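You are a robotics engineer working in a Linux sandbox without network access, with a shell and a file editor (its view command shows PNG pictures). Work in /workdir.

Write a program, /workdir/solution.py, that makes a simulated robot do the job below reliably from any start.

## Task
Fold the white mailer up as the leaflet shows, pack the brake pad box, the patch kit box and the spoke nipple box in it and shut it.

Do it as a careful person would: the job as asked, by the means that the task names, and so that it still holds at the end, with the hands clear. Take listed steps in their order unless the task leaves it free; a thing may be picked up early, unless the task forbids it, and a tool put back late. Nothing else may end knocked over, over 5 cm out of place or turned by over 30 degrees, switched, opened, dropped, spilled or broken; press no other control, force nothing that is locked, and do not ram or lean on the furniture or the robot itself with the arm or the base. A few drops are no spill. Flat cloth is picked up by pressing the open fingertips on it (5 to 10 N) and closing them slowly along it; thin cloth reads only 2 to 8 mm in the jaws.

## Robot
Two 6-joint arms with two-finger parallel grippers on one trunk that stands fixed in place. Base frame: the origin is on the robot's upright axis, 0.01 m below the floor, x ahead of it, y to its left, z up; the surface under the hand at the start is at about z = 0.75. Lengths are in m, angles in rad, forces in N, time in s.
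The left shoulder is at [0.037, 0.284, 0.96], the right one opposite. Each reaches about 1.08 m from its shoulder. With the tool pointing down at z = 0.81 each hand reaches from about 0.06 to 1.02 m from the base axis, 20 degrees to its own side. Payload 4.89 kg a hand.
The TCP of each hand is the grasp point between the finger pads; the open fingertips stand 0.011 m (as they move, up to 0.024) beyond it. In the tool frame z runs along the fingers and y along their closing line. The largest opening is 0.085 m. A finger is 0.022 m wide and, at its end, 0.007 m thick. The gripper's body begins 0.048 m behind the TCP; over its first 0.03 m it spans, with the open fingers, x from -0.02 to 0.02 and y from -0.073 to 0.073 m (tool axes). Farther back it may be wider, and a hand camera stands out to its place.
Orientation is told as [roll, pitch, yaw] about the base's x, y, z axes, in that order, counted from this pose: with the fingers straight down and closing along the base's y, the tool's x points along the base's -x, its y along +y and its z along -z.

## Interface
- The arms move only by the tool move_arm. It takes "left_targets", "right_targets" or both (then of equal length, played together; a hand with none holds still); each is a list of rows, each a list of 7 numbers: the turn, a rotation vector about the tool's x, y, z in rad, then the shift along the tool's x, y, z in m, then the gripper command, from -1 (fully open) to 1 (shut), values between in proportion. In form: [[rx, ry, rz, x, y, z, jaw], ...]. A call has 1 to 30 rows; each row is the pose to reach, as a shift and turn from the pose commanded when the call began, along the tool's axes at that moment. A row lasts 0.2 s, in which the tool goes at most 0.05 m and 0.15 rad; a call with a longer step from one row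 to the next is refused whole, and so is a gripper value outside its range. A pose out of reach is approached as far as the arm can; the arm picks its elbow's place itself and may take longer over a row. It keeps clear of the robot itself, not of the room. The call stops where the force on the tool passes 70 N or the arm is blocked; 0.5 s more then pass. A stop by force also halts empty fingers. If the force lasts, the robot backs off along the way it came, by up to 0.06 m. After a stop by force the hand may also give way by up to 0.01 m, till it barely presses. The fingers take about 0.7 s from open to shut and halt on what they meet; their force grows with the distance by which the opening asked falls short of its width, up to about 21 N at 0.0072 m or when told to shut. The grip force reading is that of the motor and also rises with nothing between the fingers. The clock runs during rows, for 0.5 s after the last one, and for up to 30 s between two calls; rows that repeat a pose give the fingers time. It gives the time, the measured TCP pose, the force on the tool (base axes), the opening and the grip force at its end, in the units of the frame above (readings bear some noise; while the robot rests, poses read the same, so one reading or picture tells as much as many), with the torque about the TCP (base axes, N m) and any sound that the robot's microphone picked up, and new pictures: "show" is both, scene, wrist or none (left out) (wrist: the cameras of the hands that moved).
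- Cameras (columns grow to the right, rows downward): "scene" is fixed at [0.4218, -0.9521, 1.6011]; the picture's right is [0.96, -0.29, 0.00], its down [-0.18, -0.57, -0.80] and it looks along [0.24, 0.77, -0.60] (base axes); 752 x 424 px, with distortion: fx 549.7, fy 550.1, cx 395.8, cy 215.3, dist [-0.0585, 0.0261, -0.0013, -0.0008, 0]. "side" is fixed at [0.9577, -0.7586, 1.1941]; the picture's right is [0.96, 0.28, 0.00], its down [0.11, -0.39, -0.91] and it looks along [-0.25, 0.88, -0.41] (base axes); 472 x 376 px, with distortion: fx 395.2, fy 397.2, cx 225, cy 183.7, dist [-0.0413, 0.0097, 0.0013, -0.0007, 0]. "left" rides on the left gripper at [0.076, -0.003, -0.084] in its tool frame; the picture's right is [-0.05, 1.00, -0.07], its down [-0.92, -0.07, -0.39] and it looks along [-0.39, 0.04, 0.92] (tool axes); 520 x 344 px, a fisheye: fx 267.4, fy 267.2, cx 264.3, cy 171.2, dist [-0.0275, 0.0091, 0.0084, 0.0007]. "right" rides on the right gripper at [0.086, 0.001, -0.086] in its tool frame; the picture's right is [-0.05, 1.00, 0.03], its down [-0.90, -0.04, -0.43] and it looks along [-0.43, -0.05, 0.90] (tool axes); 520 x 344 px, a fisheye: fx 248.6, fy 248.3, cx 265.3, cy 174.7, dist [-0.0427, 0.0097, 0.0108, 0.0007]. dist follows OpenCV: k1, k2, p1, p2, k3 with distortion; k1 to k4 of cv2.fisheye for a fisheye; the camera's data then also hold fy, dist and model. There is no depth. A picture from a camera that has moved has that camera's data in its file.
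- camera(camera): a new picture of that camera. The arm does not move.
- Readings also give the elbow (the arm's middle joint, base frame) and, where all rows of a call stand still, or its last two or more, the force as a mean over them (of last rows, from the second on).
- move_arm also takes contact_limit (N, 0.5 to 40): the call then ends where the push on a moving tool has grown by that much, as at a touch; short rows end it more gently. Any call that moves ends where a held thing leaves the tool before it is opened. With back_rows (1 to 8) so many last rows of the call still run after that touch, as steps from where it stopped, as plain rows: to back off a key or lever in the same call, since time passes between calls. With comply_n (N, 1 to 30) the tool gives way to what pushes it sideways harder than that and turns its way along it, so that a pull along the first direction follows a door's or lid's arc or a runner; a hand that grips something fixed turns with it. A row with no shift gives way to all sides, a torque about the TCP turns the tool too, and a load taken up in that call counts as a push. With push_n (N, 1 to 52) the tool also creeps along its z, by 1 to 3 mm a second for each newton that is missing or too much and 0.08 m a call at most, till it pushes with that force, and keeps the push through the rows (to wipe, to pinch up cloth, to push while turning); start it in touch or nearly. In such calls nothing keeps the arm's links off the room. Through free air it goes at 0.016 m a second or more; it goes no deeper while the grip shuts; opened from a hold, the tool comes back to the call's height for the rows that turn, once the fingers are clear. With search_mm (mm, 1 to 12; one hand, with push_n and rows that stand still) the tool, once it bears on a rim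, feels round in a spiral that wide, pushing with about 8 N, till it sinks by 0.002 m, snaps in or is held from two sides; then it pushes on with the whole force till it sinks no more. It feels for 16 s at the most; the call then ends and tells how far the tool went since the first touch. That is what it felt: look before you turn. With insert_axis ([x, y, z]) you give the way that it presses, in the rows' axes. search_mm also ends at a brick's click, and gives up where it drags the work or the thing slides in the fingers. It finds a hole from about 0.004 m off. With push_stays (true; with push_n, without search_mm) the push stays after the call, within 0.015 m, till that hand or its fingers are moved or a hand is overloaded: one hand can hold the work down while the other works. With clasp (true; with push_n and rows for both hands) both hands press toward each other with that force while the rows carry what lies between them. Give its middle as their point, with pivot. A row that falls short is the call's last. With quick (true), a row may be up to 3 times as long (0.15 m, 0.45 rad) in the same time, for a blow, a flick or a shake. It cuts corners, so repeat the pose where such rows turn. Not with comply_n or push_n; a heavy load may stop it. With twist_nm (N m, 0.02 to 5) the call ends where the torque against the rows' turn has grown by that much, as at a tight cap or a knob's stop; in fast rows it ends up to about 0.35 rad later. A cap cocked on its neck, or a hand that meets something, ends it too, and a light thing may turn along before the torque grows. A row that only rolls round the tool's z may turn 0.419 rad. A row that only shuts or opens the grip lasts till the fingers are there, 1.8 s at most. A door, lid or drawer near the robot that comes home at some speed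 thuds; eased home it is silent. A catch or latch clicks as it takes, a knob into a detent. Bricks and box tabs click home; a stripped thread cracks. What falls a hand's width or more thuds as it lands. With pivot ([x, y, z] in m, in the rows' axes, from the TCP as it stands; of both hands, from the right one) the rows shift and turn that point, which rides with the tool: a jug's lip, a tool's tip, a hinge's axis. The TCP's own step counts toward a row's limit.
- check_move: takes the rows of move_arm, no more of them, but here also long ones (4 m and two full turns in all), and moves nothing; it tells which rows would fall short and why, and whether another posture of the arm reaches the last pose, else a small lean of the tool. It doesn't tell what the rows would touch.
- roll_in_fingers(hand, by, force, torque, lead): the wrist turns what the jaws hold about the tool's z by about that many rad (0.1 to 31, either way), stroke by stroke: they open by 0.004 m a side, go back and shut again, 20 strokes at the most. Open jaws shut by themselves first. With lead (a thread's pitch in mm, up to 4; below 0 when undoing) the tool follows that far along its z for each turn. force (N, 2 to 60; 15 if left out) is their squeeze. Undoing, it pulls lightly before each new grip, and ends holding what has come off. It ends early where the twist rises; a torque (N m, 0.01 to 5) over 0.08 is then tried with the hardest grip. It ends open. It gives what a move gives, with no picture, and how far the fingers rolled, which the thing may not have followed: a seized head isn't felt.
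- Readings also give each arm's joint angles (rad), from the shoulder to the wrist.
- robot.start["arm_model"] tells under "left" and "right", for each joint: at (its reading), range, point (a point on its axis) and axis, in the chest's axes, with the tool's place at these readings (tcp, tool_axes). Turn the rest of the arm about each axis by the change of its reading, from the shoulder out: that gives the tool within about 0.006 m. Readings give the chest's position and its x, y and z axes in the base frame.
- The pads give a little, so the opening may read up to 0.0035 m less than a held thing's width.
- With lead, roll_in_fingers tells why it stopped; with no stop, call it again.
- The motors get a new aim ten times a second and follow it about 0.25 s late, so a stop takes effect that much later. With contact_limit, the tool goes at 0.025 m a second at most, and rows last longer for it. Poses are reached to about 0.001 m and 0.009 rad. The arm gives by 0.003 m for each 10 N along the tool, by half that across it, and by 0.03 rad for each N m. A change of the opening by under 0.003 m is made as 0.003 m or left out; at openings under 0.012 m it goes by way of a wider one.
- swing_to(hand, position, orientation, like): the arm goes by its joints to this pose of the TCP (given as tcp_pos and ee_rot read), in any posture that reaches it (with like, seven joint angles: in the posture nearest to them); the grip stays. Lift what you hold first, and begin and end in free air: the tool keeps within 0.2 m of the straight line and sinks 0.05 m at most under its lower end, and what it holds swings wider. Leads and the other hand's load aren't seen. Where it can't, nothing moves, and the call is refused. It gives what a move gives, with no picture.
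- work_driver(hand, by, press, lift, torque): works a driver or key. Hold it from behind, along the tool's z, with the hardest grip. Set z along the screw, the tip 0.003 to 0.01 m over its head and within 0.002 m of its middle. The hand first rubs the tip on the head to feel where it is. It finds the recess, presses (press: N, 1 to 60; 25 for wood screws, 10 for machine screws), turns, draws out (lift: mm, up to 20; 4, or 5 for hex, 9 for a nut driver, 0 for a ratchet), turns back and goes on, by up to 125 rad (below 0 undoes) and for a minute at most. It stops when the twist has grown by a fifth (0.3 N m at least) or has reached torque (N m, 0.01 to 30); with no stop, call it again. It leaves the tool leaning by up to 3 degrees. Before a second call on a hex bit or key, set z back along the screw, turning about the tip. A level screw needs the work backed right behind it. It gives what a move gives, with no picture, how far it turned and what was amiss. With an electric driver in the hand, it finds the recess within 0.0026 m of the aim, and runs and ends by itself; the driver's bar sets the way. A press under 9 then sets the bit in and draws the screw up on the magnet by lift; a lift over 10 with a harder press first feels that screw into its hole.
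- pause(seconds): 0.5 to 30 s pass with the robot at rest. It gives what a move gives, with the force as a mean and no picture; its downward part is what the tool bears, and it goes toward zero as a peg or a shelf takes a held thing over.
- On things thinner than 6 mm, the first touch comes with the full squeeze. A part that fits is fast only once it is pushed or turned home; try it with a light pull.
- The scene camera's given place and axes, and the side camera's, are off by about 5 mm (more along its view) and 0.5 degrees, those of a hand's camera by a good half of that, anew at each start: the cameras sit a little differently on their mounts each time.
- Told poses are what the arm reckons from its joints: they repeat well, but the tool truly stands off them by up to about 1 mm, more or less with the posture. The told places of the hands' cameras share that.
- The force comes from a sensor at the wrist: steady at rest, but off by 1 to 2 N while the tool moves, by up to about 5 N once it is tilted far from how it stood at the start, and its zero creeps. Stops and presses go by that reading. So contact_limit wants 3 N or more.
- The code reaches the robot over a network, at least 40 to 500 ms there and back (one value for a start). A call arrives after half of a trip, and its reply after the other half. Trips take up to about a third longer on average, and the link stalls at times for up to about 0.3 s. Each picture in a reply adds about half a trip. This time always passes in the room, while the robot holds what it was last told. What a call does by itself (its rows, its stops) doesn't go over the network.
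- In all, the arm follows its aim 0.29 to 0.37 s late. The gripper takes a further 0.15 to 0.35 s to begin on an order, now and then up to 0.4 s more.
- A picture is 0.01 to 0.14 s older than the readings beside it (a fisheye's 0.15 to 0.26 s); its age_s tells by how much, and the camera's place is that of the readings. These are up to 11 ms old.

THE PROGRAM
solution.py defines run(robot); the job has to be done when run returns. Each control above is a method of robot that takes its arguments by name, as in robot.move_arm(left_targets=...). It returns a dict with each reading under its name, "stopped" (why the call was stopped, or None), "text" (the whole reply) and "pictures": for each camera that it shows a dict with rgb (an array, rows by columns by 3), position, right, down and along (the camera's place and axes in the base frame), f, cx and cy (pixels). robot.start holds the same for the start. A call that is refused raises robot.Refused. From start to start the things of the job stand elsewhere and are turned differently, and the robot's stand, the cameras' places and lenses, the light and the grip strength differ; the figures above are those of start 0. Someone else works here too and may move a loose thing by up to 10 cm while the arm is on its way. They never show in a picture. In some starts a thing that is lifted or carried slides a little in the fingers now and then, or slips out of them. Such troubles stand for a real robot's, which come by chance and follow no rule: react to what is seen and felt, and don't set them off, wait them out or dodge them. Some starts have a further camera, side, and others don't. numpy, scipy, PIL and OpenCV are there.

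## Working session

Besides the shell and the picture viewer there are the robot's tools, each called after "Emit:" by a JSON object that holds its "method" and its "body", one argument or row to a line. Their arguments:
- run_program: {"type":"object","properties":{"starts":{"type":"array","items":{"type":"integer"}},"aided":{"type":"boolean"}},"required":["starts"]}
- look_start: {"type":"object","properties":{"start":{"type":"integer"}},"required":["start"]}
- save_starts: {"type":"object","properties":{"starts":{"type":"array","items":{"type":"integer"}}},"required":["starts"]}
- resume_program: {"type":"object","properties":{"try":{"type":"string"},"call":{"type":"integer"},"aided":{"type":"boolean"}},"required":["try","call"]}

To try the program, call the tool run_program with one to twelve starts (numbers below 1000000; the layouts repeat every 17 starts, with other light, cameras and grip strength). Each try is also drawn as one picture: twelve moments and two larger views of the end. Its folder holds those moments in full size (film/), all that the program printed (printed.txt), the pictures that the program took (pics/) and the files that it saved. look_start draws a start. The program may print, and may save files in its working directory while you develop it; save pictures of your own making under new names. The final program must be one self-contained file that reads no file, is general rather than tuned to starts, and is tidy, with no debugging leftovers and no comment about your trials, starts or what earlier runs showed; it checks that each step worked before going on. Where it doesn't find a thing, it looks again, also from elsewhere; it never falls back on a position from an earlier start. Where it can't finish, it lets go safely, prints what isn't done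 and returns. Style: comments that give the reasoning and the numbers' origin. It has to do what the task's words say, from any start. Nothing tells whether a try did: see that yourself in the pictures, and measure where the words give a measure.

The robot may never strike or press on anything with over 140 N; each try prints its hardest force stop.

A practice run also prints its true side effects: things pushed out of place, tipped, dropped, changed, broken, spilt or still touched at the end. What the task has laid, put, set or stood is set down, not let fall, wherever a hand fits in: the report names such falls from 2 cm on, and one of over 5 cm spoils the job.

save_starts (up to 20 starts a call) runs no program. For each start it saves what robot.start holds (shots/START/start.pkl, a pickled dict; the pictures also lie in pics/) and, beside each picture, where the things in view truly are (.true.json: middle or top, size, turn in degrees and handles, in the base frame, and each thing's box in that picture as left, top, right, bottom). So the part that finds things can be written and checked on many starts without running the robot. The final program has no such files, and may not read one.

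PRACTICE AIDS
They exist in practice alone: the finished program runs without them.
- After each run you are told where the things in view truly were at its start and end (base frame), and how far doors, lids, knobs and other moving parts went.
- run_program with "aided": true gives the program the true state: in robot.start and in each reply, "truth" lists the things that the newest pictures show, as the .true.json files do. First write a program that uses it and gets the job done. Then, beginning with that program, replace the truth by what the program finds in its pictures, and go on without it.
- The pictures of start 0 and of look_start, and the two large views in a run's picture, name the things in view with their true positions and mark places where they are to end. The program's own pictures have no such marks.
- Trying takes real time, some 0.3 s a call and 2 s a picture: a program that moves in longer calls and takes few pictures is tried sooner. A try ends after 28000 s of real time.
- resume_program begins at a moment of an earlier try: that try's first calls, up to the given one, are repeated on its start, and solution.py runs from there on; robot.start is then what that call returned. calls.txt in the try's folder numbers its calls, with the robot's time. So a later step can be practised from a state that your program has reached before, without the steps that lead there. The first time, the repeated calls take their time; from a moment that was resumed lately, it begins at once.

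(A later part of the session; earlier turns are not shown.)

```bash
cd /workdir && ls && wc -l src/*.py
```

```text
__pycache__
base.py
base2.py
camlib.py
dv.py
e.py
e1.py
ed.py
eq.py
fake.py
harness.py
kin.py
last.sh
lastpics.py
lb.py
lg
mk.py
mk.sh
mkx.py
old
p1.py
p2.py
pics
reach0.py
runs
shots
show.py
sm.py
solution.py
src
start0
steps.py
t1.py
t10.py
t11.py
t12.py
t13.py
t14.py
t15.py
t16.py
t17.py
t18.py
t19.py
t2.py
t20.py
t21.py
t3.py
t4.py
t5.py
t6.py
t7.py
t8.py
t9.py
v
v.png
x0.txt
x1.txt
x2.txt
x3.txt
x4.txt
x5.txt
x6.txt
x7.txt
x9.txt
xa.txt
xb.txt
  163 src/a_geom.py
  311 src/b_view.py
  183 src/c_arms.py
  877 src/d_job.py
 1534 total
```

```bash
cd /workdir && cat src/d_job.py
```

```text
# ---------------------------------------------------------------- the job

def insist(what, act, done, tries=5):
    """Acts until the check is met. act is told which try it is, counted from 0."""
    for attempt in range(tries):
        if done():
            return
        act(attempt)
    if not done():
        raise GiveUp(what + " didn't work")


class Bench:
    """What is known of the things on the table, and the moves that all steps share.

    Throughout, s is the side of the hand that acts, and -s that of the other one.
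    """

    def __init__(self, robot):
        self.robot, self.arms = robot, Arms(robot)
        self.mounts = {s: np.zeros(6) for s in SIDE}    # how each hand's camera is off
        self.whites = {}                                # the card's colour in each camera
        # The middle of the region in which the flat blank is looked for.
        self.mailer = {**dict.fromkeys(PANELS, 0.0), "x": 550, "y": 0, "z": 742, "yaw": 0}
        self.cartons, self.sizes = dict.fromkeys(CARTONS), dict.fromkeys(CARTONS)

    def view(self, side):
        picture = self.robot.camera(camera=SIDE[side])["pictures"][SIDE[side]]
        return View(picture, side, self.mounts[side], self.arms.blocks(side))

    def adopt(self, state):
        """Takes this as the mailer's state, and so as the frame of all further moves."""
        self.mailer = state
        # The soft pads first bear on a surface 0.8 mm below where the pictures put it.
        self.arms.origin = vec(state["x"], state["y"], state["z"] - 0.8)
        self.arms.frame = about(UP, state["yaw"])

    def on(self, panel, point, angle=None):
        """Where a point of the flat blank is now, or would be with its panel at this angle."""
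        state = {**self.mailer, "x": 0, "y": 0, "z": 0, "yaw": 0}
        if angle is not None:
            state[panel] = angle
        _, axes, origin = mailer_parts(state)[panel]
        return origin + axes @ point

    def aloft(self, point, axes):
        """A pose for looking. It goes by the robot's axes, however the mailer is turned."""
        return self.arms.frame.T @ point, self.arms.frame.T @ axes, OPEN

    def park(self, s, *way):
        """Out of the other hand's way, with the whole mailer in view."""
        self.arms.travel(s, [*way, self.aloft(vec(-40, s * 200, 190), tool(s, out=25, spin=60))])

    def look(self, s, expected=None):
        """Measures the mailer from the hand's parking place.

        expected: {panel: (least, likely, greatest angle)} for the folds just worked.
        """
        expected = expected or {}
        state = {**self.mailer, **{name: angles[1] for name, angles in expected.items()}}
        ranges = {name: angles[::2] for name, angles in expected.items()}
        self.park(s)
        views = [self.view(s)]
        fit = track_mailer(views, state, ranges)
        if fit is None:         # look again, from higher up and from another way
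            self.arms.travel(s, [self.aloft(vec(-40, s * 150, 260), tool(s, out=10, spin=30))])
            fit = track_mailer(views + [self.view(s)], state, ranges)
            self.park(s)
        if fit is None:
            raise GiveUp("the mailer can't be made out")
        self.adopt(fit)

    def find_blank(self):
        """Finds the flat blank, and uses it as a chart to calibrate both hand cameras."""
        for x in (None, 400, 550):      # from where the hands stand, then from high over the table
            if x:
                self.adopt({**self.mailer, "x": 550, "y": 0, "yaw": 0})
                for s in SIDE:
                    self.mounts[s][:] = 0
                    self.arms.travel(s, [(vec(x - 550, s * 170, 330), tool(s), OPEN)])
            views = [self.view(s) for s in SIDE]
            state = search(views, mailer_parts, self.mailer, 260, 10, span(-60, 60, 3.3))
            if self.calibrate(views, state) and self.calibrate(self.circle(), self.mailer):
                return
        raise GiveUp("the mailer can't be found")

    def circle(self):
        """Views from ways far apart, which tell a camera's error from the blank's place."""
        views = []
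        for s in SIDE:
            self.park(s)
        for s in SIDE:
            for y, spin in ((50, 110), (20, -45)):
                self.arms.travel(s, [(vec(20, s * y, 140), tool(s, spin=spin), OPEN)])
                views.append(self.view(s))
            self.park(s)
            views.append(self.view(s))
        return views

    def calibrate(self, views, state):
        """Fits the blank and the cameras' mounts together; tells whether all views agree."""
        state = refine(views, mailer_parts, state, dict(x=20, y=20, z=15, yaw=5),
                       widths=(6, 4, 2.5, 1.5, 1, 1), calibrate=True)
        parts = mailer_parts(state)
        results = [match([view], parts) for view in views]
        if quality(views, parts) < 0.3 or any(total < 0.25 * count - 10 for total, count in results):
            return False
        self.adopt(state)
        spots = np.array(list(product(span(-40, 200, 20), span(-70, 70, 20), [3])))
        for view in views:
            cells = view.cell(view.project(spots @ self.arms.frame.T + self.arms.origin))
            self.whites[view.hand] = np.median(view.rgb[cells], axis=0) + 1
        return True

    def local(self, carton):
        """A carton's x, y and turn in the mailer's frame; the turn between -90 and 90."""
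        x, y, _ = self.arms.frame.T @ (vec(carton["x"], carton["y"], 0) - self.arms.origin)
        return x, y, (carton["yaw"] - self.mailer["yaw"] + 90) % 180 - 90

    def inside(self, carton):
        x, y, _ = self.local(carton)
        return abs(x) < HALF_DEPTH and abs(y) < HALF_WIDTH - BOARD

    def level(self, point):
        """The height of what a carton at this point lies on: the mailer's floor or the table."""
        inside = point is not None and self.inside(dict(x=point[0], y=point[1], yaw=0))
        return self.mailer["z"] + BOARD * inside

    def spot(self, s, names, view=None):
        """Looks for cartons from where the hand is; tells whether all of them were seen."""
        view = view or self.view(s)
        for name in names:
            self.cartons[name] = find_carton(view, self.whites[s], name, self.level,
                                             self.cartons[name], self.sizes[name])
        return all(self.cartons[name] for name in names)

    def survey(self, names):
        """Looks over the table from one place after another until these cartons are found."""
        # The blank's side walls reach out 230 mm, so the first look is just beyond them.
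        places = list(product(((20, 290), (-20, 40), (150, 290), (-90, 290), (20, 420)), SIDE))
        while missing := [name for name in names if not self.cartons[name]]:
            if not places:
                raise GiveUp("the " + " and the ".join(missing) + " can't be found")
            (x, y), s = places.pop(0)
            pose = self.aloft(vec(x, s * y, 260), tool(s))
            if self.arms.reaches(s, [pose]):
                self.arms.travel(s, [self.arms.pose(s, 70 * UP), pose])
                self.spot(s, missing)
                self.park(s, self.aloft(vec(-40, s * 200, 260), tool(s)))

    def handy(self, poses, first):
        """The side whose arm reaches all of poses(side), the first one by preference."""
        return next((s for s in (first, -first) if self.arms.reaches(s, poses(s))), first)

    def pin(self, s, pose, force):
        """Holds the mailer down with the fingertips, from a pose just over it."""
        self.arms.go(s, [(pose[0] + 60 * UP, *pose[1:])], within=5)
        self.arms.go(s, [pose], step=20, within=5)
        self.arms.press(s, force)

    def hold_front(self, s):
        """Pinches the front wall, leaning outward to leave the room over the box free."""
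        tip, axes = vec(-57, s * 22, 38), tool(s, out=35, spin=90)
        if np.linalg.norm(self.arms.tip(s) - tip) < 5:
            return
        self.arms.go(s, [backed((tip, axes, 40), 90)], within=5)
        self.arms.go(s, [(tip, axes, 40)])
        self.arms.grip(s, 0)
        # Card that is clamped between a hard pinch and the table chatters, so lift it a little.
        self.arms.move(s, [(tip + vec(0.7, 0, 1.5), axes, 0)], hold=1)

    def hold_side(self, s):
        """Two fingertips on a side wall's outer edge hold the box and leave the lid its way.

        The hand leans out only as far as the flap needs, since slanting fingertips wedge the
        box away. The jaws are open against their stops, where they can't sway under the load.
        """
        self.pin(s, (vec(0, s * 96, 72), tool(s, out=23, spin=90), OPEN), 26)

    def let_go(self, s, gap=None):
        """Ends a hold. It rises first, so as not to drag the mailer while the arm unloads."""
        if gap:
            self.arms.grip(s, gap)
        lifted = self.arms.pose(s, 12 * UP)
        self.arms.travel(s, [lifted, backed(lifted, 45)], step=20)


class Folder(Bench):
    """Steps 2 to 5 of the leaflet: walls, ears, side walls and their rolled inner walls.

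    A crease keeps a bit over half of the angle that it was bent by. So a panel that was lifted
    to square settles at 30 to 45 degrees, which lets a finger get behind it, and a fold that
    has to stand square by itself is bent by 150 degrees or more.
    """

    def lift_edge(self, s, crease, out, radius, pad, push, force, shrink):
        """Raises a flat panel, under which no finger fits, by friction on its cut edge.

        A pad pushes the edge toward the crease and follows the edge's arc up to square.
        crease: a point of it; out: from there to the edge; push: the way the pad pushes;
        pad(point, angle): the pose that touches this point; shrink: what the panel bows by.
        """
        arms, start = self.arms, crease + radius * out - 5 * push
        # Coming from over the panel, the finger nudges aside a carton that lies in its place.
        arms.travel(s, [pad(start - 20 * out + 70 * UP)])
        arms.go(s, [pad(start + reach * out + 10 * UP) for reach in (-20, -20, -5, 6, 6, 0)], step=20)
        zero = arms.force(s)

        def height():
            return arms.tip(s)[2] - pad(start)[0][2]

        # The fingertip has to ride on the table, or it slips over the 3 mm edge.
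        if arms.feel(s, [pad(start - 1.5 * UP)], step=3, limit=3) and height() > 7:
            return arms.travel(s, [arms.pose(s, 70 * UP)])
        for _ in range(4):
            load = (arms.force(s) - zero)[2]
            if load > 1.5:
                break
            arms.move(s, [arms.pose(s, 0.35 * (load - 3) * UP)], hold=2)
        if height() < -2.5:             # beyond the table's edge, so go by the pictures
            arms.go(s, [pad(start + 0.7 * UP)], within=0.6)
        low = height()

        def bear_on():
            for _ in range(6):
                felt = arms.force(s) - zero
                missing = force + felt @ push + 0.4 * max(felt[2], 0)    # less the table's friction
                if missing < 1:
                    break
                arms.move(s, [arms.pose(s, min(3, 0.3 + missing / 2.5) * push)], hold=2)

        if arms.move(s, [arms.pose(s, 6 * push)], step=1, hold=2):      # a stop frees the holder too
            return arms.travel(s, [arms.pose(s, 70 * UP + 10 * out)])
        bear_on()
        # Leaving the table upsets the push, so it is set once more 2 mm up.
        arms.move(s, [arms.pose(s, (2 + 0.5 * max((arms.force(s) - zero)[2], 0)) * UP)], step=1, hold=2)
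        if (zero - arms.force(s)) @ push > force / 4:
            bear_on()
        first = np.degrees((height() - low) / radius)
        spoke = radius - 0.4 * force                                 # arms give 0.4 mm per N
        touch = start + arms.pose(s)[0] - pad(start)[0]
        centre = touch - spoke * (out * cos(first) + UP * sin(first))

        def arc(angle):
            length = spoke - shrink * min(1, angle / 30)
            return pad(centre + length * (out * cos(angle) + UP * sin(angle)), angle)

        arms.move(s, [arc(first + (90 - first) * k * k) for k in span(0.02, 1, 0.025)], hold=2)
        arms.move(s, [arc(a) for a in span(85, 50, 7)])              # ease it back
        away = 15 * (out * cos(50) + UP * sin(50))
        arms.travel(s, [arms.pose(s, away), arms.pose(s, away + 35 * UP)], step=15)

    @staticmethod
    def wing_pad(s, point, angle=0):
        """The open jaws, with the outer corner of the far pad at the rear edge of a wing.

        A corner slips off a stiff crease's edge as that tilts. So once there is room the pad
        rocks over onto its inner side, which then reaches some 5 mm below the card.
        """
        rock = np.clip((angle - 5) / 11, 0, 1)
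        axes = tool(s, out=10 - 10 * rock, near=-2.5, spin=90, swing=24 - 9 * rock)
        return point - axes @ (HALF_PAD, s * OPEN / 2, 0), axes, OPEN

    def lift_back(self, s, attempt):
        """The back wall comes up with the lid, which is lifted by its wing.

        The wing's rear edge slants by 19 degrees, and is met 157.5 mm from the crease. That
        resists with 1 to 2.5 N there, which a push of 6.5 N carries by friction.
        """
        self.pin(-s, (vec(-20, s * 25, 9), tool(-s, out=30, spin=90), 0), 30)
        self.lift_edge(s, vec(HALF_DEPTH, s * 113, 0), X, 157.5, partial(self.wing_pad, s),
                       vec(-cos(19), -s * sin(19), 0), 6.5 + attempt % 3, shrink=-0.5)
        self.let_go(-s)
        self.look(s, {"back": (0, 35, 50), "lid": (-10, 1, 25)})

    def behind_front(self, s, y, angle):
        """The side of the shut fingers on the front wall's outside, 13 mm past its edge.
        They are clear of the thumb notch if y is more than 17 mm off the middle."""
        point = self.on("front", vec(-108, y, -FACE), angle) - HALF_PAD * X
        return point + (angle < 90) * 13 * vec(-cos(angle), 0, sin(angle) - 1), tool(s), 0

    def lift_front(self, s):
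        """The front wall is too short a lever for friction. So one hand tips the blank back by
        its lid, and presses it flat again with the other hand in the way of the front edge."""
        arms, back = self.arms, self.mailer["back"]

        def over(reach, angle):         # on the lid or on the floor, as they turn about the back crease
            tip = vec(HALF_DEPTH + reach * cos(angle), s * 30, 9 + abs(reach) * sin(angle))
            return tip, tool(-s, out=30, near=12 * (reach > 0), spin=90), 0

        def behind(angle, height=-2):   # a little low, since the blank slides back a bit
            return backed(self.behind_front(s, s * 45, angle), height)

        tipping = [over(90, a) for a in span(back + 12, 6, 2)]
        arms.go(-s, [backed(tipping[0], 60), tipping[0]], within=3)
        arms.move(-s, tipping, hold=2)
        tip, axes, gap = behind(back + 18, 20)
        arms.travel(s, [(tip + vec(-25, s * 25, 130), axes, gap)])
        arms.go(s, [(tip + x * X, axes, gap) for x in (-25, -25, 0)], step=20)
< truncated lines 300-589 >
...o 5 N, which carries its weight of 1 N several times over.

        Jaws that are asked for 1 mm less than its width drive on hard enough to crush it.
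        So they creep up on it, by way of a wider opening since they make no step under 3 mm.
        """
        for gap in span(width + 2.25, width - 3.5, 0.25):
            self.arms.move(s, [self.arms.pose(s, gap=gap + 4.5)] * 3 + [self.arms.pose(s, gap=gap)], hold=2)
            if self.arms.reading[SIDE[s] + "_grip_force"] >= 2.2:
                return True
        return False

    def pick(self, s, name):
        """Takes hold of a carton, looking again from close by since it may have been moved."""
        arms = self.arms
        # Each stage has its height, and how far sideways the hand may still go on the way there.
        for height, drift in ((95, np.inf), (28, 20), (0, 6)):
            pose = self.grasp_pose(s, name)
            if pose is None or np.linalg.norm((pose[0] - arms.tip(s))[:2]) > drift:
                return False
            if height:
                arms.go(s, [(pose[0] + height * UP, *pose[1:])], within=height / 15)
                if not self.spot(s, [name]):
                    return False
        arms.feel(s, [pose])
        size = {key: self.cartons[name][key] for key in ("length", "width")}
        held = arms.tip(s)[2] < 10 and self.squeeze(s, size["width"])
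        self.sizes[name] = size if held else None
        return held

    def place(self, s, name, side, room):
        """Carries the held carton in over the side wall and sets it down by touch.

        side: LEFT, RIGHT or 0 for the middle; room: how far from the middle its inner edge
        is to lie. The hand is too wide to stand near a wall, so there it leans 20 degrees
        toward the middle and sets the carton on that edge.
        """
        arms, width = self.arms, self.cartons[name]["width"]
        tip, axes, gap = arms.pose(s)
        square = tool(s, near=np.degrees(np.arccos(min(1, -axes[2, 2]))))
        path = [(tip + 30 * UP, axes, gap)]
        if tip[0] > 0:                              # round the lid's wing
            path += [(vec(tip[0], s * max(s * tip[1], 255), 35), axes, gap),
                     (vec(0, s * 255, 35), square, gap)]
        lean = about(X, 20 * side)
        # 3 mm behind the middle, since the flap is to come down inside the front wall.
        goal = vec(3, side * room, BOARD) + lean @ vec(0, side * width / 2, tip[2])
        path += [(vec(0, s * 160, 90), square, gap), (vec(3, 0, 90), square, gap)]
        if arms.move(s, path, step=25, hold=1, laden=True):     # it slipped: lower what may be left
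            arms.feel(s, [arms.pose(s, (tip - arms.tip(s)) * UP)])
            return
        arms.anchor(s)
        arms.move(s, [(goal + 80 * UP, lean @ square, gap)])
        arms.feel(s, [(goal - 1.5 * UP, lean @ square, gap)], limit=3.5)
        if arms.tip(s)[2] > goal[2] + 22:           # caught on a wall: back to the table for a new hold
            arms.move(s, [(goal + 80 * UP, lean @ square, gap)] + path[::-1], step=25)
            arms.feel(s, [(tip, axes, gap)])

    def release(self, s):
        """Opens the jaws just enough to come free, and rises."""
        arms = self.arms
        arms.grip(s, min(arms.pose(s)[2] + 7, OPEN))
        rise = max(98 - arms.pose(s)[0][2], 0) * UP
        arms.travel(s, [arms.pose(s, 0.2 * rise), arms.pose(s, rise)], step=15)

    def shove(self, s, name, goal):
        """Slides a carton to an x and y, with the shut fingers pressing lightly on its top."""
        arms, carton, axes = self.arms, self.cartons[name], tool(s, near=8)
        x, y, _ = self.local(carton)
        top = vec(x, y - 6 * np.sign(y), carton["z"] + carton["height"] - self.mailer["z"])
        arms.go(s, [(top + 110 * UP, axes, 0)] * 4 + [(top + 8 * UP, axes, 0)])
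        arms.feel(s, [(top - 5 * UP, axes, 0)], step=1, limit=3.5)
        arms.move(s, [arms.pose(s, vec(goal[0] - x, goal[1] - y, 0))], step=3, hold=1)
        arms.travel(s, [arms.pose(s, 90 * UP), arms.pose(s, 110 * UP, OPEN)])

    def clearing(self, s, name):
        """A place near a carton that leaves the fingers more room."""
        place, obstacles = vec(*self.local(self.cartons[name])[:2]), self.obstacles(name)[:, :2]
        return max((place + 40 * vec(cos(angle), sin(angle)) for angle in range(0, 360, 20)),
                   key=lambda p: min(np.linalg.norm(obstacles - p, axis=1).min(), 90)
                   - 0.2 * np.linalg.norm(p - (0, s * 250)))

    def fetch(self, name, side, room):
        """Brings one carton into the tray, whatever happens to it on the way."""
        s = None
        for _ in range(9):      # each round begins with where the carton was last seen
            self.survey([name])
            carton = self.cartons[name]
            nearer = LEFT if self.local(carton)[1] > 0 else RIGHT
            if s and (s != nearer or self.inside(carton)):
                self.park(s)
            if self.inside(carton):
                return
            s = nearer
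            if self.grasp_pose(s, name) is None:
                self.shove(s, name, self.clearing(s, name))
            else:
                if self.pick(s, name):
                    self.place(s, name, side, room)
                self.release(s)
            over_tray = np.abs(self.arms.tip(s)[:2]).max() < 90
            if not (self.inspect if over_tray else self.spot)(s, [name]):
                self.park(s)
        raise GiveUp(f"packing the {name} didn't work")

    def in_the_way(self, carton, side, room):
        """Whether a carton lies where the flap, a wing or the last carton has to come down.
        The limits give the flap 3 mm of play, and the wings 1 mm."""
        x, y, _ = self.outline(carton_parts(carton)).T
        return x.min() < -49 or np.abs(y).max() > 79.5 or (side and (side * y).min() < room - 4)

    def pack(self):
        # The outer two leave room for the last carton, and for a finger to open on either side.
        room = list(self.cartons.values())[-1]["width"] / 2 + FINGER + 4.5
        for name, side in zip(CARTONS, (LEFT, RIGHT, 0)):
            self.fetch(name, side, room)
            s = side or RIGHT
            for _ in range(2):
                carton = self.cartons[name]
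                if carton and self.in_the_way(carton, side, room):
                    self.hold_side(-s)
                    self.shove(s, name, (3, side * (room - 1 + carton["width"] / 2)))
                    self.let_go(-s)
                    self.park(-s)
                    self.inspect(s, [name])
                    self.park(s)


class Shutter(Bench):
    """Steps 6 and 7 of the leaflet: wings and flap bent, lid shut with the flap inside."""

    @staticmethod
    def on_lid(opening, point):
        """A point given from the lid's hinge, x out of its top and z along it, with the lid
        open by this angle."""
        return vec(HALF_DEPTH + 0.5, 0, WALL + FACE) + about(Y, opening - 90) @ point

    def opening(self):
        """The lid's angle against the level."""
        return 180 - self.mailer["back"] - self.mailer["lid"]

    def flap_grip(self, s, opening, angle, gap=0):
        """Jaws astride the flap that is bent by this angle, the tips 15 mm from its crease."""
        tip = self.on_lid(opening, vec(0, s * 25, LID) + about(Y, -angle) @ (15 * UP))
        return tip, about(Y, opening - 90 - angle) @ tool(s, out=30, spin=90), gap

    def bend_flap(self, s):
        """Bends the flap by 120 degrees only: its spring against the front wall is all that
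        keeps the lid shut. The lid tips back meanwhile to keep the wrist off the table."""
        arms, opening = self.arms, self.opening()
        start = self.flap_grip(s, opening, self.mailer["flap"], 40)
        arms.go(s, [arms.pose(s, 90 * UP), backed(start, 75)], within=5)
        arms.go(s, [start])
        arms.grip(s, 0)
        arms.move(s, [self.flap_grip(s, opening + (128 - opening) * a / 120, a)
                      for a in span(self.mailer["flap"], 120, 7)], hold=3)
        arms.move(s, [self.flap_grip(s, 128 - 38 * k, 120 - 54 * k) for k in span(0, 1, 0.12)])
        arms.grip(s, 30)
        arms.travel(s, [backed(arms.pose(s), 65)])
        self.look(s, {"lid": (-30, -8, 10), "flap": (0, 63, 90)})

    def bend_wing(self, s, attempt):
        """Turns a wing inward by its tip, then folds it onto the lid between the jaws."""
        arms, name = self.arms, SIDE[s] + " wing"
        lid = about(Y, self.opening() - 90)
        crease = self.on_lid(self.opening(), vec(0, s * HALF_LID, 48))
        out, inward, axes, gap = s * Y, -lid[:, 0], lid @ tool(s, out=62, spin=90), 42

        def way(angle):
            return out * cos(angle) + inward * sin(angle)

        def pinching(angle, gap=0):     # the tips 15 mm from the crease
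            return crease + 15 * way(angle), about(np.cross(out, inward), angle) @ axes, gap

        def pushing(angle):             # the back of the front finger on the wing's outside
            touch = crease + 42 * way(angle) - FACE * way(angle + 90)
            return touch - (gap / 2 + FINGER) * inward + 5 * out, axes, gap

        def astride(depth, gap):        # the rear finger stays on the lid's outside
            return crease - depth * out + (gap / 2 - 3) * inward, axes, gap

        arms.travel(s, [(vec(40, s * 220, 200), tool(s, out=50, spin=90), 40)])
        if self.mailer[name] < 30:
            arms.go(s, [backed(pinching(0, 40), 75), pinching(0, 40)])
            arms.grip(s, 0)
            arms.move(s, [pinching(a) for a in span(0, 85, 7)], hold=2)
            arms.move(s, [pinching(a) for a in span(85, 48, 7)])
            arms.grip(s, 30)
            arms.travel(s, [backed(pinching(48, 30), 65)])
        arms.go(s, [backed(pushing(20), 30), pushing(25)])
        arms.move(s, [pushing(a) for a in span(30, 95, 7)])
        # A last gap of 15 mm bends it by 163 degrees, from which it springs back to square.
        arms.move(s, [astride(*p) for p in ((15, 40), (28, 36), (36, 26), (38, 15 - 3.5 * attempt))],
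                  step=5, hold=4)
        # The jaws open wider than the wing is long, or it wedges between them like a barb.
        arms.move(s, [astride(38, 72)], step=4, hold=1)
        arms.travel(s, [backed(arms.pose(s), 90)], step=10)
        self.look(s, {"lid": (-30, self.mailer["lid"], 10), name: (0, 91, 108)})

    def pressing(self, s, opening, setback, near=-6, gap=62):
        """Open jaws with the rear fingertip on the lid, this far back from its front edge."""
        point = self.on_lid(opening, vec(FACE, 0, LID - setback))
        return point - gap / 2 * vec(cos(near), 0, sin(near)), tool(s, near=near, spin=90), gap

    def close_lid(self, s):
        """Forks the corner of lid and flap with open jaws. The rear finger lowers the lid, and
        the front one tucks the flap under, so that its tip clears the front wall."""
        arms, gap = self.arms, 52

        def pressing(opening, setback, near=0, gap=gap):
            return self.pressing(s, opening, setback, near, gap)

        def forking(opening, angle):    # the front finger 28 mm down the flap
            across, _, along = about(Y, -angle) @ vec(FACE, 0, 28) - FACE * X
            slant = np.degrees(np.arcsin(-across / gap))
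            return pressing(opening, gap * cos(slant) - along, slant - opening)

        opening = self.opening()
        start = pressing(opening + 5, 13, gap=OPEN)
        arms.go(s, [arms.pose(s, 70 * UP), backed(start, 90), start])
        arms.move(s, [pressing(a, np.interp(a, (38, 85), (26, 13)), np.interp(a, (38, 70), (-9, 0)), OPEN)
                      for a in span(opening, 38, 5)])
        arms.move(s, [pressing(38, 26, -9, g) for g in span(OPEN, gap, 1.5)], hold=2)
        # The tip passes the wall with the lid 31 degrees open, if bent by more than 106.
        arms.move(s, [forking(38, a) for a in span(self.mailer["flap"], 116, 4)])
        arms.move(s, [forking(a, np.interp(a, (19, 26), (108, 116))) for a in span(38, 19, 2)])
        # The rear finger stays at its spot, for a sliding one would drag the box along.
        setback = 50.6
        arms.move(s, [pressing(19, setback, near, 59 - near / 2) for near in span(14, -6, 4)])
        self.press_lid(s, 19, setback, force=8)

    def press_lid(self, s, opening, setback, force):
        """Presses the lid home by touch, lets its crease settle, and leaves it gently."""
        self.arms.feel(s, [self.pressing(s, a, setback) for a in span(opening, -6, 1.5)], limit=force)
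        self.arms.wait(5)
        self.arms.travel(s, [self.arms.pose(s, 12 * UP)], step=2)
        self.arms.travel(s, [self.arms.pose(s, 70 * UP)], step=15)

    def shut_lid(self, s, attempt):
        self.hold_side(-s)
        opening = self.opening()
        if opening > 30:
            self.close_lid(s)
        else:                           # the flap is inside already
            start = self.pressing(s, opening + 8, 12)
            self.arms.go(s, [backed(start, 70), start])
            self.press_lid(s, opening + 8, 12, 8 + 4 * attempt)
        self.let_go(-s)
        self.park(-s)
        self.look(s, {"lid": (-6, 90, 93), "flap": (5, 88, 110)})

    def shut(self):
        def flap_poses(s):
            return [backed(self.flap_grip(s, 100, 0), 75), self.flap_grip(s, 128, 120),
                    backed(self.flap_grip(s, 90, 66), 65)]

        first = self.handy(flap_poses, LEFT)
        for s in (first, -first):
            self.hold_front(-s)
            self.look(s, {"lid": (-30, self.mailer["lid"], 15)})
            insist("bending the flap", lambda _: self.bend_flap(s), lambda: self.mailer["flap"] > 45)
            insist(f"bending the {SIDE[s]} wing", lambda attempt: self.bend_wing(s, attempt),
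                   lambda: self.mailer[SIDE[s] + " wing"] > 83)
            self.let_go(-s, 35)
            self.look(-s)
        s = self.handy(lambda s: [(vec(45, s * 25, 250), tool(s, spin=90), OPEN)], LEFT)
        insist("shutting the lid", lambda attempt: self.shut_lid(s, attempt), lambda: self.opening() < 3)


class Job(Folder, Packer, Shutter):
    def withdraw(self):
        """Lets go of everything and raises both hands."""
        for s in SIDE:
            self.arms.anchor(s)
            self.arms.grip(s, min(self.arms.gap(s) + 15, OPEN))
            self.arms.feel(s, [backed(self.arms.pose(s), 100)], limit=20)


def run(robot):
    job = Job(robot)
    steps = [("finding the mailer", job.find_blank), ("folding it", job.fold_tray),
             ("packing it", job.pack), ("shutting it", job.shut)]
    for index, (_, step) in enumerate(steps):
        try:
            step()
        except (GiveUp, robot.Refused) as reason:
            print(f"Stopped, because {reason}. Not done:", ", ".join(name for name, _ in steps[index:]))
            job.withdraw()
            return
    print("The mailer is folded, packed and shut.")
```

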